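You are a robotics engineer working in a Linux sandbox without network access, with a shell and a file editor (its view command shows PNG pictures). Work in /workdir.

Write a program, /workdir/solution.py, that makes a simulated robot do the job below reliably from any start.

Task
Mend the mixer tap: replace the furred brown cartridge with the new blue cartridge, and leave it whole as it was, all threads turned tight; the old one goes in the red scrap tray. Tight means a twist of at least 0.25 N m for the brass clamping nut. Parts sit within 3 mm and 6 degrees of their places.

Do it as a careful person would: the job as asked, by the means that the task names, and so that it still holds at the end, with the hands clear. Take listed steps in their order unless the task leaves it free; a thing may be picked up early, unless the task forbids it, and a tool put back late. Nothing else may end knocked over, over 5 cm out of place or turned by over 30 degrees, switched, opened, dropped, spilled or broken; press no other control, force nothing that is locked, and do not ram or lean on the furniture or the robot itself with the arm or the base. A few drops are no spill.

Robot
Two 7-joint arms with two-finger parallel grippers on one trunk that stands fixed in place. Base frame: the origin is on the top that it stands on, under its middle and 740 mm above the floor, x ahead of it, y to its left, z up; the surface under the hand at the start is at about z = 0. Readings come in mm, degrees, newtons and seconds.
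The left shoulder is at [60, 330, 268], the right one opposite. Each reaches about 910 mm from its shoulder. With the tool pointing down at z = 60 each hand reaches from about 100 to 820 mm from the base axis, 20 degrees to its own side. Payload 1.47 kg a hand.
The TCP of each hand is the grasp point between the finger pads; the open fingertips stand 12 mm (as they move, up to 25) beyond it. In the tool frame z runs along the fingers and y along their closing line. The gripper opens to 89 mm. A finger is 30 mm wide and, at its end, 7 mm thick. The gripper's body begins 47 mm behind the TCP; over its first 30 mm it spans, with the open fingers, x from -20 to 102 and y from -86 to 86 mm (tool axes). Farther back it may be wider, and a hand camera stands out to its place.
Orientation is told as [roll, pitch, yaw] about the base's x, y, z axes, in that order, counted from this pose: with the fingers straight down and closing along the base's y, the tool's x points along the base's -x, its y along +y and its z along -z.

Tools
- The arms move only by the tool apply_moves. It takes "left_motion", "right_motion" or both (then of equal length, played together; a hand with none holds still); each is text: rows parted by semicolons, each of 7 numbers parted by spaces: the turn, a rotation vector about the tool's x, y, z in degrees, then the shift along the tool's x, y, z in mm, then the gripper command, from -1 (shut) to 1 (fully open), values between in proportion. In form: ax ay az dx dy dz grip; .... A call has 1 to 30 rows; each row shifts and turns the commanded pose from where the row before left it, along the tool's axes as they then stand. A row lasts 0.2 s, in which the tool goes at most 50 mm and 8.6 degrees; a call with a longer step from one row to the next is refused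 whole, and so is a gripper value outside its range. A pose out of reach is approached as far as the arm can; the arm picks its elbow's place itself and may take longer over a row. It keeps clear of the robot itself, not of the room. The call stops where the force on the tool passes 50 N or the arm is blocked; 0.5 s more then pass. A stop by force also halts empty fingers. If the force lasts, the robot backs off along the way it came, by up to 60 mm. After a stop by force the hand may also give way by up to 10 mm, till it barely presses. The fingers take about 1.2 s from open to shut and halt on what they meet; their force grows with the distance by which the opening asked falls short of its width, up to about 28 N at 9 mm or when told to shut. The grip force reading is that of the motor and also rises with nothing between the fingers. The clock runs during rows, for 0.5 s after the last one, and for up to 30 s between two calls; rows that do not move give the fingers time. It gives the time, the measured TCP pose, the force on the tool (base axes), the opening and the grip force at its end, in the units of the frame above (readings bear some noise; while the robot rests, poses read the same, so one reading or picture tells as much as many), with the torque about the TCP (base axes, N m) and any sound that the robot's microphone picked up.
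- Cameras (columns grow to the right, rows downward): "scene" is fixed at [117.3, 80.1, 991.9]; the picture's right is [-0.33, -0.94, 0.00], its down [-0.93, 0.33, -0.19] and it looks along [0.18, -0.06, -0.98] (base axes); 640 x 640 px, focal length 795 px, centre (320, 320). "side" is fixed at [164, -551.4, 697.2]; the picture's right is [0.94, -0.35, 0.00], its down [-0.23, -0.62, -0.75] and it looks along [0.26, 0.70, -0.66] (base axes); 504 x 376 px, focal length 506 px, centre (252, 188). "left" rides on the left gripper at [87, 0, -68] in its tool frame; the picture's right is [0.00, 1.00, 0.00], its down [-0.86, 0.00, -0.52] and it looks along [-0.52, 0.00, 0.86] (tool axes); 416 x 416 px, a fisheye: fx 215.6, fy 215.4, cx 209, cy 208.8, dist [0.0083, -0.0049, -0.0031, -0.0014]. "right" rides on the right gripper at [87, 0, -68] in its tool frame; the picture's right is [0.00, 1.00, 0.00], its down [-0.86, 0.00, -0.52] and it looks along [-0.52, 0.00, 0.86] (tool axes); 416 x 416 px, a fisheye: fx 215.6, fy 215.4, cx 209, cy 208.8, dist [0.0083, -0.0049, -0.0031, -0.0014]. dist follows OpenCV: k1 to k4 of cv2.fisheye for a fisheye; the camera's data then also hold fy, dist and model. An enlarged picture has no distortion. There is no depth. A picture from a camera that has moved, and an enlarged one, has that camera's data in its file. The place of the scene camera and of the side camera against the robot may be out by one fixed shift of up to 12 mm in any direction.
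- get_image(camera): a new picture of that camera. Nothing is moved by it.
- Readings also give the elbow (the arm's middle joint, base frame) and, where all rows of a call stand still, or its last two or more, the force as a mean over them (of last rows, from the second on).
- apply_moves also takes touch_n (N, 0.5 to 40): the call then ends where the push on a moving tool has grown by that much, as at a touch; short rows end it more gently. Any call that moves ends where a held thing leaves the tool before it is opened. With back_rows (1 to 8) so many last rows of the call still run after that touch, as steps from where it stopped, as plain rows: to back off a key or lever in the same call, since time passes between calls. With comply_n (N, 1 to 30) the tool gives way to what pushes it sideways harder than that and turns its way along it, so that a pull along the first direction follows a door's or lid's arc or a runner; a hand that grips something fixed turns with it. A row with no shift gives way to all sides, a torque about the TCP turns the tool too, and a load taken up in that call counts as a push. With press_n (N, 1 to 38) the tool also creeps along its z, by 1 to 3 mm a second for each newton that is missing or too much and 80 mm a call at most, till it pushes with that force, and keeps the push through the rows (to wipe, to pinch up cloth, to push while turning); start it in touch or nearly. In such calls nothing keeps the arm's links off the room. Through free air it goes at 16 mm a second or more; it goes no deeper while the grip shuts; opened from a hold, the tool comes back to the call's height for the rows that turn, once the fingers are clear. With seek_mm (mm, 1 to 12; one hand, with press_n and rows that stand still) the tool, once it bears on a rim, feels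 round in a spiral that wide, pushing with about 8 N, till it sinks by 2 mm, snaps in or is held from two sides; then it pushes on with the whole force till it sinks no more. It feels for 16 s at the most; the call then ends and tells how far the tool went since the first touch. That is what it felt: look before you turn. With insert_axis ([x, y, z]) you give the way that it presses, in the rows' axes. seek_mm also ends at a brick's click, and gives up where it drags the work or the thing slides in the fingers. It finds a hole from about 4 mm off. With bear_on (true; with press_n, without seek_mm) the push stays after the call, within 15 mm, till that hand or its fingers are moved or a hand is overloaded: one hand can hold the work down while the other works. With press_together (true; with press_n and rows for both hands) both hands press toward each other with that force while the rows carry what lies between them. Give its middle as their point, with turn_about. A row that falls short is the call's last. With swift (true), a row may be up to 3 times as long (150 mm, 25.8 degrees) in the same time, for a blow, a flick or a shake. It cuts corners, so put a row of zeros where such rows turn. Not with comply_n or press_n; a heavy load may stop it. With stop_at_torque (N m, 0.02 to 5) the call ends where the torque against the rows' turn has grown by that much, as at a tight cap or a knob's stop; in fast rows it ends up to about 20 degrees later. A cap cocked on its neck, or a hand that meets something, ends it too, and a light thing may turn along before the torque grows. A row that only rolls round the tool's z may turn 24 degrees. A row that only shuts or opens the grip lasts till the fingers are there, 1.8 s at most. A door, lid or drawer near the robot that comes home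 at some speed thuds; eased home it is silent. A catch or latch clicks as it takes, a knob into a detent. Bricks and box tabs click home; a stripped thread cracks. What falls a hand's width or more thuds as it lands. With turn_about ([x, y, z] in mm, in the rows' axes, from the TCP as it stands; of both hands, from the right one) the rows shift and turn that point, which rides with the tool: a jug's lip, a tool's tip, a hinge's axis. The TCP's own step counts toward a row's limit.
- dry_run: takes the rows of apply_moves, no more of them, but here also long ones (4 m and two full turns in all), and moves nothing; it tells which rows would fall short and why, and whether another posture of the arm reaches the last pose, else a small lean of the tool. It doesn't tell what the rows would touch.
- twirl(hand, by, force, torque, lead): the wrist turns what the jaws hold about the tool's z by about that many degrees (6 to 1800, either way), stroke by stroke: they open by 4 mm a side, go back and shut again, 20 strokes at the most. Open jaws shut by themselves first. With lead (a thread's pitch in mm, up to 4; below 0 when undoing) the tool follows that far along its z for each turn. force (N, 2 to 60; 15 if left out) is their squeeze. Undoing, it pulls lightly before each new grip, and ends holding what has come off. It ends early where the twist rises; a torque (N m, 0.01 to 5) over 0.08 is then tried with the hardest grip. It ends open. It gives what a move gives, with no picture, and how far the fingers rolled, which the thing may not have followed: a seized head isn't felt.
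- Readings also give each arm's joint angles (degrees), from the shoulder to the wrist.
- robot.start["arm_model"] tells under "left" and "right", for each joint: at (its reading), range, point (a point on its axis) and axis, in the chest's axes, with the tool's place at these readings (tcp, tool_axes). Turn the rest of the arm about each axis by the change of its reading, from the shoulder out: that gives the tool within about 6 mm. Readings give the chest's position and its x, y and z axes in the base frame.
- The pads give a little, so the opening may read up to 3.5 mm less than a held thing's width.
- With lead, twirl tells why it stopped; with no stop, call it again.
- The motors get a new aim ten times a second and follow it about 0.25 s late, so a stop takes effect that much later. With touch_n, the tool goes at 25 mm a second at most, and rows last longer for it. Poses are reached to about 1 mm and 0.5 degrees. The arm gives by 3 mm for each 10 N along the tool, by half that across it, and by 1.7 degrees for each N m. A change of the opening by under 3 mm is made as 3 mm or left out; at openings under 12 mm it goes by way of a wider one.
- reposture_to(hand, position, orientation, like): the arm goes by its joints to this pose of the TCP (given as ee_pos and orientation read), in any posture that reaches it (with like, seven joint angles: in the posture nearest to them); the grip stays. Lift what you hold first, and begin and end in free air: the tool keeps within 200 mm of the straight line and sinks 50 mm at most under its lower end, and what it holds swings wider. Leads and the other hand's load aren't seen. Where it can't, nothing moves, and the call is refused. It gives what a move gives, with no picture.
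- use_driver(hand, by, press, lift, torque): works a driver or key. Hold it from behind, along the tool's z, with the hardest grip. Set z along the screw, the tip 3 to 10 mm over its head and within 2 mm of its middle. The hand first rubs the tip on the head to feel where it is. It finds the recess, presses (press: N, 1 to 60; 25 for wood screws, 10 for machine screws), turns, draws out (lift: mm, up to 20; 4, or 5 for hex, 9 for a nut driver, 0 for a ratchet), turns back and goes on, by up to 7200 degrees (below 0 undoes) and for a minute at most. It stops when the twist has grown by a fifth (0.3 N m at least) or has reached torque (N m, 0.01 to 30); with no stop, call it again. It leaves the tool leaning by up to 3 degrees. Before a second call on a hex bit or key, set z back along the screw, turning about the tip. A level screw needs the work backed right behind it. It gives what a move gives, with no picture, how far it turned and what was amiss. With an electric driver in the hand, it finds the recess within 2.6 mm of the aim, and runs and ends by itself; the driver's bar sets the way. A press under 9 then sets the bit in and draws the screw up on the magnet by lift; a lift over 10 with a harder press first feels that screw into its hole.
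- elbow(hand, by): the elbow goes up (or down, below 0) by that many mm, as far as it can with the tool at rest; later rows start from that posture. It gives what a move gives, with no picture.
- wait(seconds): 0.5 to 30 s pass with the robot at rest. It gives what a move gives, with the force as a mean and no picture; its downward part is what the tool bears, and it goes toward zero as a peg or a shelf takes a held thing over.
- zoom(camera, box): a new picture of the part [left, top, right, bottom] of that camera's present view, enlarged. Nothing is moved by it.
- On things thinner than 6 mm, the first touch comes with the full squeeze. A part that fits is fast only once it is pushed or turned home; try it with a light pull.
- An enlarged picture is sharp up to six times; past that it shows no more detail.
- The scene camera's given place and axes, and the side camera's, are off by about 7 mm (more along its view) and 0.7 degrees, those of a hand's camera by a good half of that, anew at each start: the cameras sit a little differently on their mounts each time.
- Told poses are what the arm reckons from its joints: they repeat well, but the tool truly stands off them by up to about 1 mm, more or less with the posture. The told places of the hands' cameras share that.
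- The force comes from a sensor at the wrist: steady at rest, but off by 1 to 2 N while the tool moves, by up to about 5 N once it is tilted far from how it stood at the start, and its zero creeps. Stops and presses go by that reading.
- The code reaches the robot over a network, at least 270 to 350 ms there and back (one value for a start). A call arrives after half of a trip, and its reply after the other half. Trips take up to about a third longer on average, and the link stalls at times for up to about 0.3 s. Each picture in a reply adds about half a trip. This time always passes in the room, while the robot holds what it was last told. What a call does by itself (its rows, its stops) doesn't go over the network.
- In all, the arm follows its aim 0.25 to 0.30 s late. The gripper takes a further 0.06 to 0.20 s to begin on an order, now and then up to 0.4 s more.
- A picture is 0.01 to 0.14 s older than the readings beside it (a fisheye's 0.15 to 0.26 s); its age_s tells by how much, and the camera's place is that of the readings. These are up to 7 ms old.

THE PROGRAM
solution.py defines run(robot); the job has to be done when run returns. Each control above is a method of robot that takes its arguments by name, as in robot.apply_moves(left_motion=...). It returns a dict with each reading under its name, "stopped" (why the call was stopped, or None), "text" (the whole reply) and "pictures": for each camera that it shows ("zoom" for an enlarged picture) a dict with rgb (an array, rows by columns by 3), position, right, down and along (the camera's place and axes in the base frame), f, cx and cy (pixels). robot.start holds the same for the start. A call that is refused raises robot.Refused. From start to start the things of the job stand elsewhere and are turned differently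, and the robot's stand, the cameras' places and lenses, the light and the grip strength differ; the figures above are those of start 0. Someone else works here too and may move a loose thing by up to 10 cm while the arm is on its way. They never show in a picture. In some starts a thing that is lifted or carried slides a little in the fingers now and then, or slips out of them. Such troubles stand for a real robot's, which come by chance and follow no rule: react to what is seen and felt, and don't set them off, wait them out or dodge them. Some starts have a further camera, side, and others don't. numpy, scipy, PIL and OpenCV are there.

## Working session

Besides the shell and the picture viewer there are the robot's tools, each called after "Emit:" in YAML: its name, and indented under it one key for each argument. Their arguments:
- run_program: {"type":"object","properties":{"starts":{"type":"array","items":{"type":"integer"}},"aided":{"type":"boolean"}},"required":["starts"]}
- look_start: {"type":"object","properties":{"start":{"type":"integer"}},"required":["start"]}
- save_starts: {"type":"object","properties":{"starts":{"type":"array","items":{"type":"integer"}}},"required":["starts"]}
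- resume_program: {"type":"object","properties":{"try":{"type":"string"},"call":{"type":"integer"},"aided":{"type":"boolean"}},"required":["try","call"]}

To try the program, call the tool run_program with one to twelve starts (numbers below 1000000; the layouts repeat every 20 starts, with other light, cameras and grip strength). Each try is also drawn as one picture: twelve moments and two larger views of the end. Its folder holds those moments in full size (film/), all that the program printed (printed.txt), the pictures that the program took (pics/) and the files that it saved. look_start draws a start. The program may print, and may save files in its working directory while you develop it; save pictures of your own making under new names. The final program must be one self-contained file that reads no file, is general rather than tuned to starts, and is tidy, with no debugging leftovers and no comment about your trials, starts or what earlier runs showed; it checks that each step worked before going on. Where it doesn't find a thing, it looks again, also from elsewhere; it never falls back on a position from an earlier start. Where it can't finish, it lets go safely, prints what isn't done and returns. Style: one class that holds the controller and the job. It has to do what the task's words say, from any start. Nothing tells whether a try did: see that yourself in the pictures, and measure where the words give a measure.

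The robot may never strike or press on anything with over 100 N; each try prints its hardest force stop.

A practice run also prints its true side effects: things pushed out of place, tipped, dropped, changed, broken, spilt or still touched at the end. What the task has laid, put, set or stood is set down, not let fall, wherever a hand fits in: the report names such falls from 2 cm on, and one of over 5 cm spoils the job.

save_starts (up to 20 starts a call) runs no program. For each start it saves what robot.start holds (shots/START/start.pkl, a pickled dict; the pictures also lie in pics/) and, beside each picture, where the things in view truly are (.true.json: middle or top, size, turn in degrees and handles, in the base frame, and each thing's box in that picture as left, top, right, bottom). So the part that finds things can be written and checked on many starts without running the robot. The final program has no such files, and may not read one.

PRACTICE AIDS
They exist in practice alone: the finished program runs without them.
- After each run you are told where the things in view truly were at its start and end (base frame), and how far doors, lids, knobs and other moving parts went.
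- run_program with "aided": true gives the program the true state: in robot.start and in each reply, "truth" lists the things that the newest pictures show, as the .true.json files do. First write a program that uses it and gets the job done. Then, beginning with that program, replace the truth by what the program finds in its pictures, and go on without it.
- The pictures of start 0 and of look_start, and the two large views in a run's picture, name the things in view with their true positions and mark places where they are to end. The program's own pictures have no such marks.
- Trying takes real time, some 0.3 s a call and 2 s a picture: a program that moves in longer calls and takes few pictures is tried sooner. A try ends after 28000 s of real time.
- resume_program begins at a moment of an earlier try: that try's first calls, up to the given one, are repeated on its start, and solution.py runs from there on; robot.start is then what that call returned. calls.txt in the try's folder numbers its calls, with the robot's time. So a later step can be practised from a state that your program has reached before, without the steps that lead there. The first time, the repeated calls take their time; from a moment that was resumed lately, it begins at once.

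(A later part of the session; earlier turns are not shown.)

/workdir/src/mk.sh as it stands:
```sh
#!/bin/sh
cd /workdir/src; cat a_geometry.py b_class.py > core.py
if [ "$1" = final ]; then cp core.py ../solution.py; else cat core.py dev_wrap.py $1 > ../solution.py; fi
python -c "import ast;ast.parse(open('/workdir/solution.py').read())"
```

```bash
cd /workdir; sed -n 391,759p src/b_class.py; cat src/dev_wrap.py src/dd.py mk.sh
```

```text
        views = [view]
        centre = place(found[0][1], shape.middle)
        if self.stand_over(centre, name, apart=True):
            views.append(self.look_closely(centre, norm(shape.size) / 2 + 8))
        found = best_fits(shape, [at for _, at in found[:8]], views, leeway((2, 2, 3), (5, 5, 5)), others)
        worth, at = fit(shape, found[0][1], views, leeway((1, 1, 1), (3, 3, 3)), others)
        return worth, self.settled(shape, at, relief)

    @staticmethod
    def settled(shape, at, relief):
        """A placement without the small errors that would have it hover, sink in or stand askew on a level floor."""
        corners = place(at, shape.hull)
        floor = np.median(relief[cells(corners[corners[:, 2] < corners[:, 2].min() + 3])])
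        if abs(corners[:, 2].min() - floor) > 3:
            return at
        if tilt_of(at) < 5:
            at = pose(at[:3, 3], yaw=yaw_of(at))
        return pose([0, 0, floor - place(at, shape.hull)[:, 2].min()]) @ at

    def leads(self, name, view, before, anywhere):
        """Spots of a part's colour that have changed since the survey and, unless anywhere, are no known thing."""
        likeness = np.exp(-norm(view.tint - PARTS[name].tint, axis=2) ** 2 / 0.3 ** 2)
        if name == 'new':
            score = likeness
        else:
            tone = view.tone - np.median(view.tone - before.tone, (0, 1))
            near = np.ones((3, 3))
            change = np.maximum(tone - cv2.dilate(before.tone, near), cv2.erode(before.tone, near) - tone).max(2)
            score = np.clip(change / 0.25 - 0.3, 0, 1) * (likeness + 0.2)
        if not anywhere:
            score = score * (1 - covered_by(view, [(PARTS[other].shape, at) for other, at in self.places.items()]))
        score = score * (1 - covered_by(view, [(PARTS['dome'].shape, self.tap @ pose([0, 0, z])) for z in (82, 135)]
                                        + [(PARTS['lever'].shape, self.tap @ pose([0, 0, PARTS['lever'].seat]))]))
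        pixels, shows = level_pixels(view, BOARD_TOP + 12)
        return peaks(cv2.GaussianBlur(sample(score.astype(np.float32), pixels) * shows, (0, 0), 4), 45, 0.08, 4)

    def search(self, name):
        """Looks for a part from every lookout, first where nothing else is known to be."""
        good = 0.65 * PARTS[name].clarity
        best, tried = (0.0, None), []
        for anywhere in (False, True):
            for stance, before in self.lookouts:
                self.travel(stance, OPEN)
                for spot in self.leads(name, self.look(), before, anywhere):
                    if all(norm(spot - other) > 20 for other in tried):
                        tried.append(spot)
                        best = max(best, self.examine(name, spot), key=lambda item: item[0])
                        if best[0] > good:
                            return best[1]
            at = self.find_on_tap(name) if not anywhere and name not in self.stack else None
            if at is not None:
                return at
        if best[0] < 0.75 * good:
            raise LookupError(f'the {PARTS[name].title} was not found')
        return best[1]

    def find(self, name):
        """Where a loose part is now: it is looked for where it was last, then everywhere."""
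        part, at = PARTS[name], self.places.get(name)
        if at is not None and self.over_tap(at):
            at = self.find_on_tap(name)
        elif at is not None:
            worth, at = self.examine(name, place(at, part.shape.middle)[:2], yaw_of(at))
            at = at if worth > 0.65 * part.clarity else None
        self.places.pop(name, None)
        self.places[name] = self.search(name) if at is None else at
        return self.places[name]

    def measure_grasp(self):
        """Measures how the held part sits in the fingers."""
        part, hand = PARTS[self.held], frame(self.seen)
        shape, expected = part.shape, hand @ self.grasp
        pivot = place(expected, [0, 0, shape.middle[2]])
        view = self.look_closely(pivot, max(shape.size[1:]) / 2 + 13)
        others = [(pads(round(self.reading['left_finger_gap'])), hand)]
        keyed = part.period == 360
        guesses = [nudge(expected, hand[:3, 3] - 10 * hand[:3, 2], np.r_[0, 0, 0, swing * hand[:3, 1]]) @ pose(yaw=turn)
                   for swing in range(-40, 41, 8) for turn in (range(-24, 25, 8) if keyed else [0])]
        guesses = sweep(shape, guesses, view, lattice((9, 0, 18), 1.5) @ hand[:3, :3].T, 1.5, others)[:3]
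        freedom = np.vstack([leeway((1.5, 0.4, 3), (0.5, 3, 0), hand), leeway((0, 0, 0), (0, 0, 6 * keyed), expected)])
        worth, at = best_fits(shape, [expected, *guesses], [view], freedom, others)[0]
        worth, at = fit(shape, at, [view], 0.4 * freedom, others)
        if worth > 0.55 * part.clarity:
            self.grasp = inv(hand) @ at
        return worth > 0.55 * part.clarity

    # ------------------------------------------------------------ handling

    def choose_grip(self, name, at):
        """A grip that is free and in reach, as (part in hand, width, whether it is the plain one)."""
        part = PARTS[name]
        turns = sorted(np.arange(-180, 180, 60 if name == 'nut' else 15), key=abs)
        if name == 'lever':
            turns = [turn for turn in turns if abs(np.sin(np.radians(turn))) < 0.55]
        plain = [(plain_grip(part, turn), part.width) for turn in turns] if tilt_of(at) < 25 else []
        for ground in (self.ground, self.bare):
            free, crowded = self.relief(name, ground), self.relief(ground=ground)
            for is_plain in (True, False):
                asked = []
                for grasp, width in plain if is_plain else other_grips(part, at, self.rng):
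                    stance, before = stance_of(at @ inv(grasp)), stance_of(at @ inv(grasp) @ pose([0, 0, 35]))
                    if (len(asked) > 40 or any(np.abs(stance - other)[3:].max() < 12 for other in asked)
                            or headroom(self.swept(stance, opening(width)), free) < 0.8
                            or headroom(self.swept(before, opening(width)), crowded) < 0.8):
                        continue
                    asked.append(stance)
                    if self.reaches(before, stance):
                        return grasp, width, is_plain
        raise LookupError(f'the hand can\'t get at the {part.title}')

    def pick_up(self, name):
        """Finds a part, grips it and frees it; tells whether it is held in the plain grip."""
        at = self.find(name)
        grasp, width, is_plain = self.choose_grip(name, at)
        stance, before = stance_of(at @ inv(grasp)), stance_of(at @ inv(grasp) @ pose([0, 0, 35]))
        self.travel(before, opening(width))
        self.move(stance, step=5, touch_n=5)
        if norm(self.aim[:3] - stance[:3]) < 4:
            self.jaws(0)
        if self.gap or abs(self.reading['left_finger_gap'] - width) > 4.5:
            self.jaws(opening(width))
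            self.move(before, step=15)
            raise LookupError(f'the fingers missed the {PARTS[name].title}')
        self.held, self.grasp = name, grasp
        del self.places[name]
        if name == 'nut' and self.over_tap(at):
            self.unscrew(PARTS['nut'].seat + THREAD - place(inv(self.tap), at[:3, 3])[2])
        elif self.move(raised(self.aim, 10), step=2):
            self.let_go()
            raise LookupError(f'the {PARTS[name].title} would not come up')
        return is_plain

    def let_go(self):
        """Opens the fingers and draws them back off the part."""
        self.let_loose()
        self.jaws(min(opening(self.reading['left_finger_gap']), OPEN))
        self.move(stance_of(frame(self.aim) @ pose([0, 0, 35])), step=12)

    def landing(self, spots):
        """A free and reachable stance that has the held part just on the floor at one of the spots."""
        part, width = PARTS[self.held], self.reading['left_finger_gap']
        lean = best_lean(part, self.grasp, width)[1]
        relief, asked = self.relief(), 0
        for spot in spots:
            floor = relief[cells(spot)]
            for yaw in sorted([self.aim[5], *range(15, 300, 15)], key=lambda yaw: abs(yaw - self.aim[5])):
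                stance = np.array([0, 0, 0, *lean, yaw])
                stance[:2] = spot - place(frame(stance) @ self.grasp, part.shape.middle)[:2]
                stance[2] = floor - self.swept(stance, opening(width))[:, 2].min()
                points = self.swept(stance, opening(width))
                if headroom(points, np.where(relief > floor + 1, relief + 8, 0)) < -0.5 or asked > 60:
                    continue
                asked += 1
                if self.reaches(raised(stance, 20), stance):
                    return spot, stance
        raise LookupError(f'there is no room to set the {part.title} down')

    def set_down(self, spots):
        """Sets the held part down by touch at one of the spots, as near to upright as the grip allows."""
        spot, stance = self.landing(spots)
        self.travel(raised(stance, 95))
        measured = self.measure_grasp()
        spot, stance = self.landing([spot, *spots])
        self.travel(raised(stance, 20 if measured else 50))
        self.move(raised(stance, -15), step=3, touch_n=3)
        self.let_go()

    def fetch(self, name):
        """Gets a part into the plain grip, moving it and standing it up first if need be."""
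        for _ in range(7):
            if self.pick_up(name):
                return
            self.set_down(self.free_spots())
        raise LookupError(f'the {PARTS[name].title} could not be stood up')

    def regrip(self, by):
        """Lets go of the nut, turns the hand by a whole number of its flats and takes it again."""
        name, self.held = self.held, None
        to = np.array([*self.tap[:2, 3], self.seen[2], 0, 0, self.aim[5] + by])
        self.jaws(62)
        self.spin(by, step=20)
        self.move(to)
        rest = self.twist()
        self.held = name
        self.jaws(0)
        return rest

    def twist(self, count=1):
        """The torque about the upright."""
        readings = [self.reading] + [self.robot.wait(seconds=0.5) for _ in range(count - 1)]
        return float(np.median([reading['left_ft_torque'][2] for reading in readings]))

    def unscrew(self, depth):
        """Turns the gripped nut out of some depth of thread, and on until a light pull takes it up."""
        left = 360 * depth / PITCH + 120 if depth > -1.5 else 0
        if depth > THREAD - 1:
            self.spin(12, step=3)
        for _ in range(9):
            if left <= 0:
                if not self.move(raised(self.aim, 5), step=0.7, touch_n=7):
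                    return
                left = 240
            if self.aim[5] > 180:
                self.regrip(-60 * int((self.aim[5] + 15) / 60))
            by = min(max(left, 30), 305 - self.aim[5])
            self.spin(by, rise=by * PITCH / 360)
            left -= by
        self.let_go()
        raise LookupError('the nut would not come off')

    def screw_tight(self):
        """Runs the nut down its thread and pulls it tight."""
        rest, turned = 0.0, 0.0
        for _ in range(10):
            if self.aim[5] < 60:
                rest = self.regrip(60 * int((310 - self.aim[5]) / 60))
            start = self.aim[5]
            near_seat = turned + start > 360 * THREAD / PITCH - 90
            stopped = self.spin(10 - start, step=10 if near_seat else 13, press_n=4, stop_at_torque=0.35)
            for step in range(16 if stopped else 0):
                twist = self.twist(5) - rest
                if twist > TIGHT:
                    return
                if step > 5 and twist < 0.12:
                    break
                self.spin(-1.5)
            turned += start - self.aim[5]
        self.let_go()
        raise LookupError('the nut did not come tight')

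    def seat_stance(self, name, height):
        """The stance that holds the part on the tap's axis, turned as it belongs, with its foot at a height."""
        part = PARTS[name]
        yaw, wish = (self.nut_yaw + 17, 280) if name == 'nut' else (0, self.tap_stance()[5])
        stances = [stance_of(self.tap @ pose([0, 0, height], yaw=yaw + turn) @ inv(self.grasp))
                   for turn in np.arange(0, 360, part.period)]
        return min(stances, key=lambda stance: abs(stance[5] - wish))

    def enter(self, name):
        """Lowers the held part onto the tap by touch, measuring anew whenever it lands on a rim."""
        part, top = PARTS[name], self.stack_top()
        for aside in ((0, 0), (0, 0), (0.9, 0), (-0.9, 0), (0, 0.9), (0, -0.9)):
            self.travel(self.seat_stance(name, top + 40))
            measured = self.measure_grasp()
            offset = place(self.grasp, [0, 0, part.tips]) - [0, 0, -fingertip(part.width)]
            if not measured or tilt_of(self.grasp) > 15 or norm(offset) > 9:
                raise LookupError(f'the {part.title} sits badly in the fingers')
            self.measure_tap()
            shift = np.array([*aside, 0, 0, 0, 0])
            seated = self.seat_stance(name, part.seat) + shift
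            for height in (top + 14, top + 5):
                self.move(self.seat_stance(name, height) + shift, step=12)
            self.move(raised(seated, -4), step=3, touch_n=4)
            if self.aim[2] < seated[2] + part.entry:
                return
            self.move(raised(self.aim, 6), step=3)
        raise LookupError(f'the {part.title} would not go on')

    def poke(self, name):
        """Pushes a snap fit home with the fingertips on its top."""
        part = PARTS[name]
        on_top = self.tap_stance(height=part.seat + part.shape.size[2] + fingertip(part.poke))
        self.travel(raised(on_top, 12), part.poke)
        self.move(raised(on_top, -12), step=3, touch_n=4)
        self.press(32)
        self.move(raised(on_top, 35), step=12)

    def misfit(self, name):
        """How far a part just let go of stands above its seat; without end if it is askew or not there."""
        part, at = PARTS[name], self.find_on_tap(name)
        if at is None:
            return np.inf
        self.places[name] = at
        at = inv(self.tap) @ at
        askew = tilt_of(at) > 4.5 or norm(at[:2, 3]) > 2.5 or (part.period == 360 and abs(yaw_of(at)) > 5.5)
        return np.inf if askew else at[2, 3] - part.seat

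    # ------------------------------------------------------------ steps

    def take_off(self, name):
        """Takes a cover off the tap and parks it on the board."""
        self.unseat(name)
        self.fetch(name)
        self.set_down(self.free_spots())

    def unseat(self, name):
        if name in self.stack:
            self.places[name] = self.tap @ pose([0, 0, PARTS[name].seat], yaw=self.stack.pop(name))
            if name == 'nut':
                self.nut_yaw = yaw_of(inv(self.tap) @ self.find('nut'))

    def scrap(self, name):
        """Sees to it that the old cartridge ends up in the tray."""
        if name in self.stack or not self.in_tray(name):
            self.unseat(name)
            self.fetch(name)
            self.find_tray()
            self.set_down([place(self.tray, [x, 0, 0])[:2] for x in (0, 15, -15)])
            if not self.in_tray(name):
                raise LookupError(f'the {PARTS[name].title} is not in the tray')

    def in_tray(self, name):
        self.find_tray()
        x, y, z = place(inv(self.tray) @ self.find(name), PARTS[name].shape.middle)
        return abs(x) < 42 and abs(y) < 32 and z < 55

    def put_on(self, name):
        """Fits a part to the tap and checks that it is home."""
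        part = PARTS[name]
        self.fetch(name)
        self.enter(name)
        if name == 'nut':
            self.screw_tight()
        snapped = name != 'nut' and self.press(part.press)
        self.let_go()
        high = self.misfit(name)
        if part.poke is not None and high < part.entry and (not snapped or high > 1.5):
            self.poke(name)
            high = self.misfit(name)
        if high > 1.6:
            raise LookupError(f'the {part.title} is not home')
        self.stack[name] = round(yaw_of(inv(self.tap) @ self.places.pop(name))) % 60 if name == 'nut' else 0

    def empty_hand(self):
        """Puts down whatever is still held, on the board if it can."""
        if self.held:
            try:
                self.set_down(self.free_spots())
            except (LookupError, self.robot.Refused):
                if self.held:
                    self.move(raised(self.aim, -250), step=5, touch_n=3)
                    self.let_go()

    def persist(self, step, name):
        """Repeats a step until it has worked."""
        for _ in range(7):
            try:
                self.empty_hand()
                return step(name)
            except (LookupError, self.robot.Refused) as trouble:
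                print(f'Trying again: {trouble}.')
        raise RuntimeError('it went wrong too often')

    def run(self):
        steps = ([('find the new cartridge', self.find, 'new')]
                 + [(f'take off the {PARTS[name].title}', self.take_off, name) for name in COVERS]
                 + [('put the old cartridge in the tray', self.scrap, 'old')]
                 + [(f'fit the {PARTS[name].title}', self.put_on, name) for name in ('new', *COVERS[::-1])]
                 + [('check the tray', self.scrap, 'old')])
        try:
            self.get_ready()
            self.spot_tap()
            self.calibrate()
            self.survey()
            while steps:
                self.persist(*steps[0][1:])
                steps.pop(0)
            print('The tap is mended and the old cartridge is in the tray.')
        except (RuntimeError, LookupError, self.robot.Refused) as trouble:
            print(f'Stopped: {trouble}. Not done: {"; ".join(words for words, *_ in steps)}.')
        try:
            self.empty_hand()
            self.move(raised(self.aim, max(300 - self.aim[2], 0)))
        except (LookupError, self.robot.Refused) as trouble:
            print(f'The hand could not be drawn clear: {trouble}.')


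def run(robot):
    TapMender(robot).run()


# ================= development wrapper =================
import pickle, time, traceback
np.set_printoptions(suppress=True, precision=1, linewidth=250)
KEY = dict(cap='lever cap', lever='tap lever', ring='ring', dome='dome', nut='nut', old='brown', new='blue', tray='tray', body='tap body')


class Spy:
    def __init__(self, robot):
        self.r = robot; self.start = robot.start; self.Refused = robot.Refused
        self.truth = {}; self.n = 0; self.shots = []; self.owner = None; self.tags = []; self.out = open('log.txt', 'w'); self.calls = []
        self.take(robot.start)

    def take(self, r):
        for t in r.get('truth', []):
            if 'centre' in t:
                for n, key in KEY.items():
                    if key in t['name']: self.truth[n] = dict(t, n=self.n)

    def say(self, *a):
        print('%4d' % self.n, '  ' * len(self.tags), *a, file=self.out, flush=True)

    def __getattr__(self, name):
        def call(**k):
            self.n += 1
            r = getattr(self.r, name)(**k); self.take(r); o = self.owner
            self.calls.append((self.n, name, k, {a: v for a, v in r.items() if a not in ('pictures', 'truth')}, list(self.tags)))
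            for cam, p in (r.get('pictures') or {}).items():
                f = '%04d_%s.jpg' % (self.n, '_'.join(self.tags[-2:]))
                f = f[:-4] + '.png'; cv2.imwrite(f, p['rgb'][..., ::-1])
                self.shots.append(dict(file=f, n=self.n, tags=list(self.tags), cam={a: v for a, v in p.items() if a != 'rgb'}, seen=o.seen.copy(), gap=o.reading['left_finger_gap'],
                                       truth=dict(self.truth), held=o.held, grasp=o.grasp, mend=o.mend, tap=o.tap, stack=dict(o.stack), places=dict(o.places), tray=o.tray))
            if name == 'apply_moves':
                heard = [x for x in r['text'].split('\n') if x.startswith('heard') or 'out of reach' in x]
                opts = {a: v for a, v in k.items() if 'motion' not in a}
                if heard or r['stopped'] or opts:
                    self.say('.', opts, r['left_ee_pos'], r['left_orientation'], 'F', r['left_force'], 'Tz', r['left_ft_torque'][2], 'gap', r['left_finger_gap'], (r['stopped'] or '').split('): ')[-1][:40], heard or '')
            return r
        return call


def true_error(spy, name, at):
    t = spy.truth.get(name)
    if t is None: return ''
    c = place(at, PARTS[name].shape.middle); p = PARTS[name]
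    yaw = (yaw_of(at) - (t['yaw'] - 90) + p.period / 2) % p.period - p.period / 2 if p.period > 15 and t['tilt'] < 30 else 0
    return 'at %s tilt %.0f | ERR %s yaw %.0f truetilt %s age %d' % (c, tilt_of(at), c - t['centre'], yaw, t['tilt'], spy.n - t['n'])


def traced(name, after=None):
    def method(self, *a, **k):
        spy = self.robot; label = a[0] if a and isinstance(a[0], str) else (self.held or '')
        spy.tags.append(name + (('-' + label) if label else '')); t = time.process_time()
        if after is None: spy.say(name, label, 't', self.reading['t'])
        try:
            r = getattr(TapMender, name)(self, *a, **k)
            if after: spy.say(name, label, after(self, r, *a), '(%.1fs)' % (time.process_time() - t))
            return r
        except Exception as e:
            spy.say('!!', name, label, repr(e)); raise
        finally:
            spy.tags.pop()
    return method


_fit = fit
WORTH = [0]
def fit(*a, **k):
    r = _fit(*a, **k); WORTH[0] = r[0]; return r
_best = best_fits
def best_fits(*a, **k):
    r = _best(*a, **k); WORTH[0] = r[0][0]; return r


def tap_error(s):
    t = s.robot.truth.get('body')
    if t is None: return ''
    return '%s yaw %.1f | true %s %s' % (s.tap[:3, 3], yaw_of(s.tap), t['centre'], t['yaw'])


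class Dev(TapMender):
    for _n in ('take_off', 'scrap', 'put_on', 'set_down', 'search', 'enter', 'poke', 'unscrew', 'screw_tight'): locals()[_n] = traced(_n)
    spot_tap = traced('spot_tap', lambda s, r: 'w %.2f %s' % (WORTH[0], tap_error(s)))
    calibrate = traced('calibrate', lambda s, r: '%s %s' % (s.mend[:3, 3], tap_error(s)))
    survey = traced('survey', lambda s, r: (np.savez_compressed('maps.npz', ground=s.ground, board=s.board), 'tray', None if s.tray is None else s.tray[:3, 3], s.robot.truth.get('tray', {}).get('centre'))[1:])
    find_tray = traced('find_tray', lambda s, r: (s.tray[:3, 3], round(yaw_of(s.tray)), s.robot.truth.get('tray', {}).get('centre'), s.robot.truth.get('tray', {}).get('yaw')))
    measure_tap = traced('measure_tap', lambda s, r: 'w %.2f %s' % (WORTH[0], tap_error(s)))
    find_on_tap = traced('find_on_tap', lambda s, r, n: 'w %.2f ' % WORTH[0] + ('NONE' if r is None else 'rel %s ' % (inv(s.tap) @ r)[:3, 3] + true_error(s.robot, n, r)))
    examine = traced('examine', lambda s, r, n, spot, *a: 'spot %s w %.2f ' % (spot, r[0]) + ('NONE true %s %s' % (s.robot.truth.get(n, {}).get('centre'), s.robot.truth.get(n, {}).get('tilt')) if r[1] is None else true_error(s.robot, n, r[1])))
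    measure_grasp = traced('measure_grasp', lambda s, r: '%s w %.2f rel %s tilt %.1f yaw %.0f ' % (r, WORTH[0], s.grasp[:3, 3], tilt_of(s.grasp), yaw_of(s.grasp)) + true_error(s.robot, s.held, frame(s.seen) @ s.grasp))
    choose_grip = traced('choose_grip', lambda s, r, n, at: 'plain %s width %s stance %s' % (r[2], r[1], stance_of(at @ inv(r[0]))) + ('' if r[2] else ' lean %s' % (best_lean(PARTS[n], r[0], r[1]),)))
    landing = traced('landing', lambda s, r, *a: r[1])
    misfit = traced('misfit', lambda s, r, n: '%.1f true %s' % (r, s.robot.truth.get(n, {}).get('foot_top_z')))
    twist = traced('twist', lambda s, r, *a: '%.2f yaw %.1f' % (r, s.seen[5]))


def run(robot):
    spy = Spy(robot); job = spy.owner = Dev(spy)
    try:
        MAIN(job)
    except Exception:
        spy.say(traceback.format_exc()); print(traceback.format_exc()[-600:])
    finally:
        spy.say('END t', job.reading['t'], 'cpu', round(time.process_time()))
        pickle.dump((spy.calls, spy.shots), open('log.pkl', 'wb'))


def MAIN(job):
    job.run()
import sys,pickle,glob,time; sys.path.insert(0,'/workdir')
from tools_mont import mont
from core import *
np.set_printoptions(suppress=True,precision=1,linewidth=220)
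_c={}
def load(d):
    if d not in _c: _c[d]=pickle.load(open(d+'/log.pkl','rb'))
    return _c[d]
def shots(d,tag=''): return [s for s in load(d)[1] if s['tags'] and s['tags'][-1].startswith(tag)]
def shot(d,n): return [s for s in load(d)[1] if s['n']==n][0]
def view(d,s):
    p=dict(s['cam']); p['rgb']=cv2.imread(d+'/'+s['file'])[...,::-1].copy(); v=make_view(p,s['mend']); v.bgr=p['rgb'][...,::-1].copy(); return v
def draw(v,items,scale=1,others=()):
    im=cv2.resize(v.bgr,None,fx=scale,fy=scale,interpolation=cv2.INTER_CUBIC)
    for sh,at in items:
        P,S=outline(sh,at,v,others)
        for u in project(v,P): cv2.circle(im,tuple(int(round(q*16)) for q in (u+0.5)*scale-0.5),12,(255,0,255),-1,cv2.LINE_AA,4)
    return im
def runs(p): return sorted(glob.glob('/workdir/runs/'+p))
#!/bin/bash
cat /workdir/base.py "$1" > /workdir/solution.py
```

Emit:
run_program:
  starts: [0,1,2,3,4,6,8,9,10,11,13,19]
  aided: true

```text
start 0: the program ran to its end; ended at 626 s after 397 calls; force stops 0; side effects: none; picture: runs/020_start0/film.png
truly, at the start (base frame, mm): new blue cartridge middle [232.0, -4.0, 49.0], turned 57.0 degrees; yellow limit ring middle [305.0, 135.0, 129.0], turned -90.0 degrees; chrome dome cover middle [305.0, 135.0, 102.0], turned -90.0 degrees; chrome tap lever middle [276.0, 135.0, 152.0], turned -90.0 degrees; black lever cap middle [305.0, 135.0, 169.0], turned -90.0 degrees; red scrap tray top [231.0, -95.0, 14.0], turned 168.0 degrees; red scrap tray middle [231.0, -95.0, 25.0], turned 168.0 degrees; tap body middle [281.0, 135.0, 52.0], turned -90.0 degrees; tap service board middle [340.0, 135.0, 5.0], turned -90.0 degrees; tap leaflet middle [605.0, 80.0, 133.0], turned -87.0 degrees
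truly, at the end (base frame, mm): new blue cartridge middle [232.0, -4.0, 49.0], turned 58.0 degrees; yellow limit ring middle [424.0, 35.0, 16.0], turned -90.0 degrees; brass clamping nut middle [379.0, 354.0, 25.0], turned -15.0 degrees; chrome dome cover middle [389.0, -44.0, 30.0], turned -90.0 degrees; chrome tap lever middle [374.0, 266.0, 26.0], turned -91.0 degrees; black lever cap middle [325.0, 2.0, 17.0], turned -59.0 degrees; furred brown cartridge middle [425.0, 135.0, 49.0], turned -90.0 degrees; red scrap tray top [231.0, -95.0, 14.0], turned 168.0 degrees; tap body middle [282.0, 135.0, 52.0], turned -90.0 degrees; tap service board middle [340.0, 135.0, 5.0], turned -90.0 degrees; tap leaflet middle [605.0, 80.0, 133.0], turned -87.0 degrees; red scrap tray middle [231.0, -95.0, 25.0], turned 168.0 degrees; orange towel middle [342.0, -320.0, 23.0], its own corners [[318.0, -364.0, 3.0], [451.0, -435.0, 11.0], [455.0, -369.0, 25.0], [205.0, -308.0, 3.0]], 26% lying open

start 1: the program ran to its end; ended at 666 s after 412 calls; force stops 0; side effects: none; picture: runs/020_start1/film.png
truly, at the start (base frame, mm): new blue cartridge middle [317.0, 5.0, 49.0], turned -132.0 degrees; yellow limit ring middle [305.0, 135.0, 129.0], turned -90.0 degrees; chrome dome cover middle [305.0, 135.0, 102.0], turned -90.0 degrees; chrome tap lever middle [276.0, 135.0, 152.0], turned -90.0 degrees; black lever cap middle [305.0, 135.0, 169.0], turned -90.0 degrees; red scrap tray top [330.0, -127.0, 14.0], turned -90.0 degrees; red scrap tray middle [330.0, -127.0, 25.0], turned -90.0 degrees; tap body middle [281.0, 135.0, 52.0], turned -90.0 degrees; tap leaflet middle [615.0, 181.0, 133.0], turned -90.0 degrees; orange towel middle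 [342.0, -319.0, 23.0], its own corners [[318.0, -363.0, 3.0], [451.0, -435.0, 11.0], [455.0, -369.0, 25.0], [205.0, -308.0, 3.0]], 26% lying open; tap service board middle [340.0, 135.0, 5.0], turned -90.0 degrees
truly, at the end (base frame, mm): new blue cartridge middle [317.0, 5.0, 49.0], turned -132.0 degrees; yellow limit ring middle [380.0, 345.0, 16.0], turned -90.0 degrees; brass clamping nut middle [424.0, 127.0, 25.0], turned -75.0 degrees; chrome dome cover middle [424.0, 216.0, 30.0], turned -90.0 degrees; chrome tap lever middle [400.0, 14.0, 26.0], turned -60.0 degrees; black lever cap middle [374.0, 268.0, 17.0], turned -90.0 degrees; furred brown cartridge middle [423.0, 412.0, 49.0], turned -90.0 degrees; red scrap tray top [330.0, -127.0, 14.0], turned -90.0 degrees; teal work t-shirt middle [361.0, 594.0, 46.0], its own corners (two of the hem, then the upper outer ends) [[404.0, 692.0, 2.0], [385.0, 660.0, 1.0], [321.0, 691.0, 31.0], [335.0, 690.0, 4.0]], the middle of its top edge [339.0, 535.0, 79.0], 12% lying open; tap leaflet middle [615.0, 181.0, 133.0], turned -90.0 degrees; tap body middle [281.0, 135.0, 52.0], turned -90.0 degrees; tap service board middle [340.0, 135.0, 5.0], turned -90.0 degrees; orange towel middle [342.0, -319.0, 23.0], its own corners [[318.0, -363.0, 3.0], [451.0, -435.0, 11.0], [455.0, -369.0, 25.0], [205.0, -308.0, 3.0]], 26% lying open

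start 2: the program ran to its end; ended at 677 s after 398 calls; force stops 0; side effects: none; picture: runs/020_start2/film.png
truly, at the start (base frame, mm): new blue cartridge middle [308.0, 26.0, 49.0], turned 30.0 degrees; yellow limit ring middle [305.0, 185.0, 129.0], turned -90.0 degrees; chrome dome cover middle [305.0, 185.0, 102.0], turned -90.0 degrees; chrome tap lever middle [276.0, 185.0, 152.0], turned -90.0 degrees; black lever cap middle [305.0, 185.0, 169.0], turned -90.0 degrees; red scrap tray top [181.0, -19.0, 12.0], turned -62.0 degrees; tap body middle [281.0, 185.0, 52.0], turned -90.0 degrees; teal work t-shirt middle [361.0, 644.0, 46.0], its own corners (two of the hem, then the upper outer ends) [[404.0, 742.0, 2.0], [385.0, 710.0, 1.0], [321.0, 740.0, 31.0], [336.0, 740.0, 4.0]], the middle of its top edge [339.0, 585.0, 79.0], 12% lying open; tap leaflet middle [598.0, 186.0, 133.0], turned -90.0 degrees; tap service board middle [340.0, 185.0, 5.0], turned -90.0 degrees; red scrap tray middle [179.0, -19.0, 23.0], turned -62.0 degrees
truly, at the end (base frame, mm): new blue cartridge middle [308.0, 26.0, 49.0], turned 30.0 degrees; yellow limit ring middle [374.0, 394.0, 16.0], turned -89.0 degrees; brass clamping nut middle [326.0, -54.0, 25.0], turned -14.0 degrees; chrome dome cover middle [417.0, -25.0, 30.0], turned -90.0 degrees; chrome tap lever middle [390.0, 58.0, 26.0], turned -46.0 degrees; black lever cap middle [379.0, 316.0, 17.0], turned -89.0 degrees; furred brown cartridge middle [423.0, 183.0, 49.0], turned -90.0 degrees; red scrap tray top [180.0, -19.0, 12.0], turned -63.0 degrees; tap body middle [281.0, 185.0, 52.0], turned -90.0 degrees; tap service board middle [340.0, 185.0, 5.0], turned -90.0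 degrees; tap leaflet middle [598.0, 186.0, 133.0], turned -90.0 degrees; red scrap tray middle [179.0, -19.0, 23.0], turned -63.0 degrees; orange towel middle [342.0, -270.0, 23.0], its own corners [[318.0, -314.0, 3.0], [451.0, -385.0, 11.0], [455.0, -319.0, 25.0], [205.0, -258.0, 3.0]], 26% lying open

start 3: the program ran to its end; ended at 776 s after 1176 calls; force stops 3, the hardest at 72 N; side effects: none; picture: runs/020_start3/film.png
truly, at the start (base frame, mm): new blue cartridge middle [245.0, -106.0, 49.0], turned 60.0 degrees; yellow limit ring middle [255.0, 85.0, 129.0], turned -90.0 degrees; chrome dome cover middle [255.0, 85.0, 102.0], turned -90.0 degrees; chrome tap lever middle [226.0, 85.0, 152.0], turned -90.0 degrees; black lever cap middle [255.0, 85.0, 169.0], turned -90.0 degrees; red scrap tray top [121.0, -68.0, 11.0], turned 75.0 degrees; tap leaflet middle [549.0, 64.0, 133.0], turned -92.0 degrees; tap body middle [231.0, 85.0, 52.0], turned -90.0 degrees; tap service board middle [290.0, 85.0, 5.0], turned -90.0 degrees; teal work t-shirt middle [311.0, 544.0, 46.0], its own corners (two of the hem, then the upper outer ends) [[354.0, 642.0, 2.0], [335.0, 610.0, 1.0], [271.0, 640.0, 31.0], [286.0, 640.0, 4.0]], the middle of its top edge [289.0, 485.0, 79.0], 12% lying open; red scrap tray middle [119.0, -68.0, 22.0], turned 75.0 degrees
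truly, at the end (base frame, mm): new blue cartridge middle [245.0, -106.0, 49.0], turned 60.0 degrees; yellow limit ring middle [255.0, 85.0, 129.0], turned -90.0 degrees; chrome dome cover middle [255.0, 85.0, 102.0], turned -90.0 degrees; chrome tap lever middle [302.0, -48.0, 26.0], turned 91.0 degrees; black lever cap middle [349.0, -86.0, 17.0], turned 27.0 degrees; furred brown cartridge middle [253.0, 85.0, 113.0], turned -90.0 degrees; red scrap tray top [121.0, -68.0, 11.0], turned 75.0 degrees; tap body middle [231.0, 85.0, 52.0], turned -90.0 degrees; tap service board middle [290.0, 85.0, 5.0], turned -90.0 degrees; red scrap tray middle [119.0, -68.0, 22.0], turned 75.0 degrees; tap leaflet middle [572.0, 87.0, 133.0], turned -90.0 degrees; orange towel middle [292.0, -370.0, 23.0], its own corners [[268.0, -414.0, 3.0], [401.0, -485.0, 11.0], [405.0, -419.0, 25.0], [155.0, -358.0, 3.0]], 26% lying open
Trying again: the hand can't get at the lever cap.
Trying again: the hand can't get at the lever cap.
Trying again: the hand can't get at the lever cap.
Trying again: the hand met something on its way.
Trying again: the hand met something on its way.
Trying again: the hand met something on its way.
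Trying again: the hand can't get at the lever cap.
GAVE UP cap

start 4: the program ran to its end; ended at 541 s after 379 calls; force stops 2, the hardest at 56 N; side effects: none; picture: runs/020_start4/film.png
truly, at the start (base frame, mm): new blue cartridge middle [182.0, 7.0, 39.0], turned -13.0 degrees; yellow limit ring middle [305.0, 135.0, 129.0], turned -90.0 degrees; chrome dome cover middle [305.0, 135.0, 102.0], turned -90.0 degrees; chrome tap lever middle [276.0, 135.0, 152.0], turned -90.0 degrees; black lever cap middle [305.0, 135.0, 169.0], turned -90.0 degrees; red scrap tray top [312.0, -99.0, 14.0], turned 180.0 degrees; tap body middle [281.0, 135.0, 52.0], turned -90.0 degrees; red scrap tray middle [312.0, -99.0, 25.0], turned 180.0 degrees; tap service board middle [340.0, 135.0, 5.0], turned -90.0 degrees; tap leaflet middle [609.0, 151.0, 133.0], turned -92.0 degrees
truly, at the end (base frame, mm): new blue cartridge middle [500.0, 280.0, 14.0], turned 5.0 degrees; yellow limit ring middle [305.0, 135.0, 129.0], turned -90.0 degrees; chrome dome cover middle [305.0, 135.0, 102.0], turned -90.0 degrees; chrome tap lever middle [401.0, 13.0, 26.0], turned 56.0 degrees; black lever cap middle [373.0, 269.0, 17.0], turned -90.0 degrees; furred brown cartridge middle [303.0, 135.0, 113.0], turned -90.0 degrees; red scrap tray top [312.0, -99.0, 14.0], turned 180.0 degrees; tap body middle [281.0, 135.0, 52.0], turned -90.0 degrees; tap service board middle [340.0, 135.0, 5.0], turned -90.0 degrees; red scrap tray middle [312.0, -99.0, 25.0], turned 180.0 degrees; tap leaflet middle [622.0, 149.0, 133.0], turned -90.0 degrees; orange towel middle [342.0, -319.0, 23.0], its own corners [[318.0, -363.0, 3.0], [451.0, -435.0, 11.0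], [455.0, -369.0, 25.0], [205.0, -308.0, 3.0]], 26% lying open
Trying again: the hand met something on its way.
Trying again: the hand met something on its way.
Trying again: the hand can't get at the new cartridge.
Trying again: the new cartridge was not found.
Trying again: the fingers missed the new cartridge.
Trying again: the fingers missed the new cartridge.
Trying again: the fingers missed the new cartridge.
GAVE UP new
Trying again: the lever slipped out of the fingers.
Trying again: the fingers missed the lever.
Trying again: the fingers missed the lever.

start 6: the program ran to its end; ended at 85 s after 40 calls; force stops 0; side effects: none; picture: runs/020_start6/film.png
truly, at the start (base frame, mm): new blue cartridge middle [204.0, 34.0, 49.0], turned -83.0 degrees; yellow limit ring middle [305.0, 135.0, 129.0], turned -90.0 degrees; chrome dome cover middle [305.0, 135.0, 102.0], turned -90.0 degrees; chrome tap lever middle [276.0, 135.0, 152.0], turned -90.0 degrees; black lever cap middle [305.0, 135.0, 169.0], turned -90.0 degrees; red scrap tray top [330.0, -127.0, 14.0], turned -90.0 degrees; tap body middle [281.0, 135.0, 52.0], turned -90.0 degrees; red scrap tray middle [330.0, -127.0, 25.0], turned -90.0 degrees; tap service board middle [340.0, 135.0, 5.0], turned -90.0 degrees; tap leaflet middle [607.0, 130.0, 133.0], turned -93.0 degrees
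truly, at the end (base frame, mm): new blue cartridge middle [204.0, 34.0, 49.0], turned -83.0 degrees; yellow limit ring middle [305.0, 135.0, 129.0], turned -90.0 degrees; chrome dome cover middle [305.0, 135.0, 102.0], turned -90.0 degrees; chrome tap lever middle [276.0, 135.0, 152.0], turned -90.0 degrees; black lever cap middle [305.0, 135.0, 169.0], turned -90.0 degrees; red scrap tray top [330.0, -127.0, 14.0], turned -90.0 degrees; teal work t-shirt middle [361.0, 594.0, 46.0], its own corners (two of the hem, then the upper outer ends) [[404.0, 692.0, 2.0], [385.0, 660.0, 1.0], [321.0, 691.0, 31.0], [335.0, 690.0, 4.0]], the middle of its top edge [339.0, 535.0, 79.0], 12% lying open; tap body middle [281.0, 135.0, 52.0], turned -90.0 degrees; tap service board middle [340.0, 135.0, 5.0], turned -90.0 degrees; orange towel middle [342.0, -319.0, 23.0], its own corners [[318.0, -363.0, 3.0], [451.0, -435.0, 11.0], [455.0, -369.0, 25.0], [205.0, -308.0, 3.0]], 26% lying open
^^
  File "solution.py", line 1447, in MAIN
    job.get_ready(); job.spot_tap(); job.calibrate(); job.survey(); job.find('new')
                                                                    ~~~~~~~~^^^^^^^
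  File "solution.py", line 981, in find
    self.places[name] = self.search(name) if at is None else at
                        ~~~~~~~~~~~^^^^^^
  File "solution.py", line 1341, in method
    r = getattr(TapMender, name)(self, *a, **k)
  File "solution.py", line 969, in search
    raise LookupError(f'the {PARTS[name].title} was not found')
LookupError: the new cartridge was not found

start 8: the program ran to its end; ended at 919 s after 693 calls; force stops 0; side effects: none; picture: runs/020_start8/film.png
truly, at the start (base frame, mm): new blue cartridge middle [313.0, 71.0, 49.0], turned 96.0 degrees; yellow limit ring middle [305.0, 185.0, 129.0], turned -90.0 degrees; chrome dome cover middle [305.0, 185.0, 102.0], turned -90.0 degrees; chrome tap lever middle [276.0, 185.0, 152.0], turned -90.0 degrees; black lever cap middle [305.0, 185.0, 169.0], turned -90.0 degrees; red scrap tray top [330.0, -77.0, 14.0], turned -90.0 degrees; tap body middle [281.0, 185.0, 52.0], turned -90.0 degrees; tap service board middle [340.0, 185.0, 5.0], turned -90.0 degrees; tap leaflet middle [605.0, 175.0, 133.0], turned -90.0 degrees; teal work t-shirt middle [361.0, 644.0, 46.0], its own corners (two of the hem, then the upper outer ends) [[404.0, 742.0, 2.0], [385.0, 710.0, 1.0], [321.0, 740.0, 31.0], [336.0, 740.0, 4.0]], the middle of its top edge [339.0, 585.0, 79.0], 12% lying open; red scrap tray middle [330.0, -77.0, 25.0], turned -90.0 degrees
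truly, at the end (base frame, mm): new blue cartridge middle [313.0, 71.0, 49.0], turned 96.0 degrees; yellow limit ring middle [373.0, 392.0, 16.0], turned -90.0 degrees; brass clamping nut middle [427.0, 257.0, 25.0], turned -35.0 degrees; chrome dome cover middle [426.0, 166.0, 30.0], turned -75.0 degrees; chrome tap lever middle [401.0, 61.0, 26.0], turned -76.0 degrees; black lever cap middle [380.0, 312.0, 17.0], turned -96.0 degrees; furred brown cartridge middle [303.0, 185.0, 113.0], turned -90.0 degrees; red scrap tray top [330.0, -77.0, 14.0], turned -90.0 degrees; tap service board middle [340.0, 185.0, 5.0], turned -90.0 degrees; tap body middle [282.0, 185.0, 52.0], turned -90.0 degrees; tap leaflet middle [605.0, 175.0, 133.0], turned -90.0 degrees; red scrap tray middle [330.0, -77.0, 25.0], turned -90.0 degrees; teal work t-shirt middle [359.0, 651.0, 38.0], its own corners (two of the hem, then the upper outer ends) [[411.0, 758.0, 2.0], [382.0, 723.0, 1.0], [307.0, 747.0, 36.0], [330.0, 752.0, 2.0]], the middle of its top edge [335.0, 577.0, 47.0], 14% lying open; orange towel middle [342.0, -270.0, 23.0], its own corners [[318.0, -314.0, 3.0], [451.0, -385.0, 11.0], [455.0, -319.0, 25.0], [205.0, -258.0, 3.0]], 26% lying open
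Trying again: there is no room to set the clamping nut down.

start 9: the program ran to its end; ended at 532 s after 304 calls; force stops 0; side effects: none; picture: runs/020_start9/film.png
truly, at the start (base frame, mm): new blue cartridge middle [202.0, -35.0, 49.0], turned 48.0 degrees; yellow limit ring middle [305.0, 135.0, 129.0], turned -90.0 degrees; chrome dome cover middle [305.0, 135.0, 102.0], turned -90.0 degrees; chrome tap lever middle [276.0, 135.0, 152.0], turned -90.0 degrees; black lever cap middle [305.0, 135.0, 169.0], turned -90.0 degrees; red scrap tray top [330.0, -127.0, 14.0], turned -90.0 degrees; red scrap tray middle [330.0, -127.0, 25.0], turned -90.0 degrees; tap body middle [281.0, 135.0, 52.0], turned -90.0 degrees; tap service board middle [340.0, 135.0, 5.0], turned -90.0 degrees; orange towel middle [342.0, -319.0, 23.0], its own corners [[318.0, -363.0, 3.0], [451.0, -435.0, 11.0], [455.0, -369.0, 25.0], [205.0, -308.0, 3.0]], 26% lying open; tap leaflet middle [597.0, 104.0, 133.0], turned -91.0 degrees
truly, at the end (base frame, mm): new blue cartridge middle [202.0, -35.0, 49.0], turned 48.0 degrees; yellow limit ring middle [381.0, 3.0, 16.0], turned 65.0 degrees; brass clamping nut middle [426.0, 135.0, 25.0], turned 45.0 degrees; chrome dome cover middle [380.0, 354.0, 30.0], turned -90.0 degrees; chrome tap lever middle [375.0, 267.0, 26.0], turned -90.0 degrees; black lever cap middle [305.0, 2.0, 17.0], turned -90.0 degrees; furred brown cartridge middle [303.0, 135.0, 113.0], turned -90.0 degrees; red scrap tray top [330.0, -127.0, 14.0], turned -90.0 degrees; tap leaflet middle [597.0, 104.0, 133.0], turned -91.0 degrees; tap service board middle [340.0, 135.0, 5.0], turned -90.0 degrees; tap body middle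 [281.0, 135.0, 52.0], turned -90.0 degrees; red scrap tray middle [330.0, -127.0, 25.0], turned -90.0 degrees; orange towel middle [342.0, -319.0, 23.0], its own corners [[318.0, -363.0, 3.0], [451.0, -435.0, 11.0], [455.0, -369.0, 25.0], [205.0, -308.0, 3.0]], 26% lying open

start 10: the program ran to its end; ended at 854 s after 554 calls; force stops 0; side effects: none; picture: runs/020_start10/film.png
truly, at the start (base frame, mm): new blue cartridge middle [292.0, 13.0, 49.0], turned 122.0 degrees; yellow limit ring middle [305.0, 135.0, 129.0], turned -90.0 degrees; chrome dome cover middle [305.0, 135.0, 102.0], turned -90.0 degrees; chrome tap lever middle [276.0, 135.0, 152.0], turned -90.0 degrees; black lever cap middle [305.0, 135.0, 169.0], turned -90.0 degrees; red scrap tray top [330.0, -127.0, 14.0], turned -90.0 degrees; red scrap tray middle [330.0, -127.0, 25.0], turned -90.0 degrees; tap body middle [281.0, 135.0, 52.0], turned -90.0 degrees; tap service board middle [340.0, 135.0, 5.0], turned -90.0 degrees; tap leaflet middle [603.0, 108.0, 133.0], turned -90.0 degrees; orange towel middle [342.0, -319.0, 23.0], its own corners [[318.0, -363.0, 3.0], [451.0, -435.0, 11.0], [455.0, -369.0, 25.0], [205.0, -308.0, 3.0]], 26% lying open
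truly, at the end (base frame, mm): new blue cartridge middle [292.0, 13.0, 49.0], turned 122.0 degrees; yellow limit ring middle [379.0, 353.0, 16.0], turned -90.0 degrees; brass clamping nut middle [305.0, 135.0, 100.0], turned -90.0 degrees; chrome dome cover middle [424.0, 55.0, 30.0], turned -59.0 degrees; chrome tap lever middle [373.0, 264.0, 26.0], turned -90.0 degrees; black lever cap middle [374.0, 2.0, 17.0], turned -128.0 degrees; furred brown cartridge middle [303.0, 135.0, 113.0], turned -90.0 degrees; red scrap tray top [330.0, -127.0, 14.0], turned -90.0 degrees; tap leaflet middle [603.0, 108.0, 133.0], turned -90.0 degrees; tap body middle [281.0, 135.0, 52.0], turned -90.0 degrees; tap service board middle [340.0, 135.0, 5.0], turned -90.0 degrees; red scrap tray middle [330.0, -127.0, 25.0], turned -90.0 degrees; orange towel middle [342.0, -319.0, 23.0], its own corners [[318.0, -363.0, 3.0], [451.0, -435.0, 11.0], [455.0, -369.0, 25.0], [205.0, -308.0, 3.0]], 26% lying open
Trying again: the lever cap slipped out of the fingers.
Trying again: the hand met something on its way.
Trying again: the hand met something on its way.
Trying again: the fingers missed the dome cover.

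start 11: the program ran to its end; ended at 672 s after 391 calls; force stops 0; side effects: none; picture: runs/020_start11/film.png
truly, at the start (base frame, mm): new blue cartridge middle [258.0, 25.0, 49.0], turned -117.0 degrees; yellow limit ring middle [305.0, 135.0, 129.0], turned -90.0 degrees; chrome dome cover middle [305.0, 135.0, 102.0], turned -90.0 degrees; chrome tap lever middle [276.0, 135.0, 152.0], turned -90.0 degrees; black lever cap middle [305.0, 135.0, 169.0], turned -90.0 degrees; red scrap tray top [330.0, -127.0, 14.0], turned -90.0 degrees; red scrap tray middle [330.0, -127.0, 25.0], turned -90.0 degrees; tap body middle [281.0, 135.0, 52.0], turned -90.0 degrees; tap service board middle [340.0, 135.0, 5.0], turned -90.0 degrees; tap leaflet middle [599.0, 165.0, 133.0], turned -90.0 degrees; orange towel middle [342.0, -319.0, 23.0], its own corners [[318.0, -363.0, 3.0], [451.0, -435.0, 11.0], [455.0, -369.0, 25.0], [205.0, -308.0, 3.0]], 26% lying open; teal work t-shirt middle [361.0, 594.0, 46.0], its own corners (two of the hem, then the upper outer ends) [[404.0, 692.0, 2.0], [385.0, 660.0, 1.0], [321.0, 691.0, 31.0], [335.0, 690.0, 4.0]], the middle of its top edge [339.0, 535.0, 79.0], 12% lying open
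truly, at the end (base frame, mm): new blue cartridge middle [258.0, 25.0, 49.0], turned -117.0 degrees; yellow limit ring middle [422.0, 34.0, 16.0], turned -90.0 degrees; brass clamping nut middle [376.0, 383.0, 25.0], turned 165.0 degrees; chrome dome cover middle [426.0, 119.0, 30.0], turned -74.0 degrees; chrome tap lever middle [374.0, 267.0, 26.0], turned 13.0 degrees; black lever cap middle [341.0, 2.0, 17.0], turned -74.0 degrees; furred brown cartridge middle [303.0, 135.0, 113.0], turned -90.0 degrees; red scrap tray top [330.0, -127.0, 14.0], turned -90.0 degrees; teal work t-shirt middle [361.0, 593.0, 45.0], its own corners (two of the hem, then the upper outer ends) [[404.0, 692.0, 2.0], [385.0, 660.0, 1.0], [321.0, 690.0, 31.0], [335.0, 690.0, 4.0]], the middle of its top edge [338.0, 533.0, 77.0], 12% lying open; tap body middle [281.0, 135.0, 52.0], turned -90.0 degrees; tap service board middle [340.0, 135.0, 5.0], turned -90.0 degrees; tap leaflet middle [599.0, 165.0, 133.0], turned -90.0 degrees; orange towel middle [342.0, -319.0, 23.0], its own corners [[318.0, -363.0, 3.0], [451.0, -435.0, 11.0], [455.0, -369.0, 25.0], [205.0, -308.0, 3.0]], 26% lying open
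Trying again: the lever slipped out of the fingers.
Trying again: the hand can't get at the lever.

start 13: the program ran to its end; ended at 610 s after 366 calls; force stops 0; side effects: none; picture: runs/020_start13/film.png
truly, at the start (base frame, mm): new blue cartridge middle [307.0, 35.0, 49.0], turned 30.0 degrees; yellow limit ring middle [305.0, 135.0, 129.0], turned -90.0 degrees; chrome dome cover middle [305.0, 135.0, 102.0], turned -90.0 degrees; chrome tap lever middle [276.0, 135.0, 152.0], turned -90.0 degrees; black lever cap middle [305.0, 135.0, 169.0], turned -90.0 degrees; red scrap tray top [300.0, -120.0, 14.0], turned -34.0 degrees; tap body middle [281.0, 135.0, 52.0], turned -90.0 degrees; tap leaflet middle [598.0, 172.0, 133.0], turned -90.0 degrees; red scrap tray middle [300.0, -120.0, 25.0], turned -34.0 degrees; tap service board middle [340.0, 135.0, 5.0], turned -90.0 degrees; teal work t-shirt middle [361.0, 594.0, 46.0], its own corners (two of the hem, then the upper outer ends) [[404.0, 692.0, 2.0], [385.0, 660.0, 1.0], [321.0, 690.0, 31.0], [336.0, 690.0, 4.0]], the middle of its top edge [339.0, 535.0, 79.0], 12% lying open
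truly, at the end (base frame, mm): new blue cartridge middle [307.0, 35.0, 49.0], turned 30.0 degrees; yellow limit ring middle [379.0, 345.0, 16.0], turned -75.0 degrees; brass clamping nut middle [305.0, 135.0, 100.0], turned -90.0 degrees; chrome dome cover middle [426.0, 217.0, 30.0], turned -134.0 degrees; chrome tap lever middle [384.0, 4.0, 26.0], turned 43.0 degrees; black lever cap middle [365.0, 279.0, 17.0], turned -90.0 degrees; furred brown cartridge middle [303.0, 135.0, 113.0], turned -90.0 degrees; red scrap tray top [300.0, -120.0, 14.0], turned -34.0 degrees; tap leaflet middle [598.0, 172.0, 133.0], turned -90.0 degrees; tap body middle [282.0, 135.0, 52.0], turned -90.0 degrees; tap service board middle [340.0, 135.0, 5.0], turned -90.0 degrees; red scrap tray middle [300.0, -120.0, 25.0], turned -34.0 degrees; teal work t-shirt middle [360.0, 587.0, 39.0], its own corners (two of the hem, then the upper outer ends) [[405.0, 693.0, 2.0], [385.0, 660.0, 2.0], [314.0, 688.0, 38.0], [336.0, 691.0, 5.0]], the middle of its top edge [333.0, 509.0, 53.0], 14% lying open; orange towel middle [342.0, -320.0, 23.0], its own corners [[318.0, -364.0, 3.0], [451.0, -435.0, 11.0], [455.0, -369.0, 25.0], [205.0, -308.0, 3.0]], 26% lying open

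start 19: the program ran to its end; ended at 853 s after 510 calls; force stops 0; side effects: none; picture: runs/020_start19/film.png
truly, at the start (base frame, mm): new blue cartridge middle [132.0, 31.0, 16.0], turned 90.0 degrees; yellow limit ring middle [305.0, 135.0, 129.0], turned -90.0 degrees; chrome dome cover middle [305.0, 135.0, 102.0], turned -90.0 degrees; chrome tap lever middle [276.0, 135.0, 152.0], turned -90.0 degrees; black lever cap middle [305.0, 135.0, 169.0], turned -90.0 degrees; red scrap tray top [326.0, -91.0, 14.0], turned -105.0 degrees; tap leaflet middle [608.0, 218.0, 133.0], turned -93.0 degrees; tap body middle [281.0, 135.0, 52.0], turned -90.0 degrees; tap service board middle [340.0, 135.0, 5.0], turned -90.0 degrees; red scrap tray middle [326.0, -91.0, 25.0], turned -105.0 degrees; teal work t-shirt middle [361.0, 594.0, 46.0], its own corners (two of the hem, then the upper outer ends) [[404.0, 692.0, 2.0], [385.0, 660.0, 1.0], [321.0, 690.0, 31.0], [336.0, 690.0, 4.0]], the middle of its top edge [339.0, 535.0, 79.0], 12% lying open; orange towel middle [342.0, -320.0, 23.0], its own corners [[318.0, -364.0, 3.0], [451.0, -435.0, 11.0], [455.0, -369.0, 25.0], [205.0, -308.0, 3.0]], 26% lying open
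truly, at the end (base frame, mm): new blue cartridge middle [374.0, 268.0, 49.0], turned -68.0 degrees; yellow limit ring middle [305.0, 135.0, 129.0], turned -90.0 degrees; chrome dome cover middle [305.0, 135.0, 102.0], turned -90.0 degrees; chrome tap lever middle [433.0, 73.0, 26.0], turned 7.0 degrees; black lever cap middle [422.0, 7.0, 17.0], turned 5.0 degrees; furred brown cartridge middle [303.0, 135.0, 113.0], turned -90.0 degrees; red scrap tray top [326.0, -91.0, 14.0], turned -105.0 degrees; tap service board middle [340.0, 135.0, 5.0], turned -90.0 degrees; tap body middle [281.0, 135.0, 52.0], turned -90.0 degrees; tap leaflet middle [622.0, 218.0, 133.0], turned -90.0 degrees; red scrap tray middle [326.0, -91.0, 25.0], turned -105.0 degrees; orange towel middle [342.0, -320.0, 23.0], its own corners [[318.0, -364.0, 3.0], [451.0, -435.0, 11.0], [455.0, -369.0, 25.0], [205.0, -308.0, 3.0]], 26% lying open
Trying again: the fingers missed the new cartridge.
Trying again: the fingers missed the new cartridge.
Trying again: the fingers missed the new cartridge.
```

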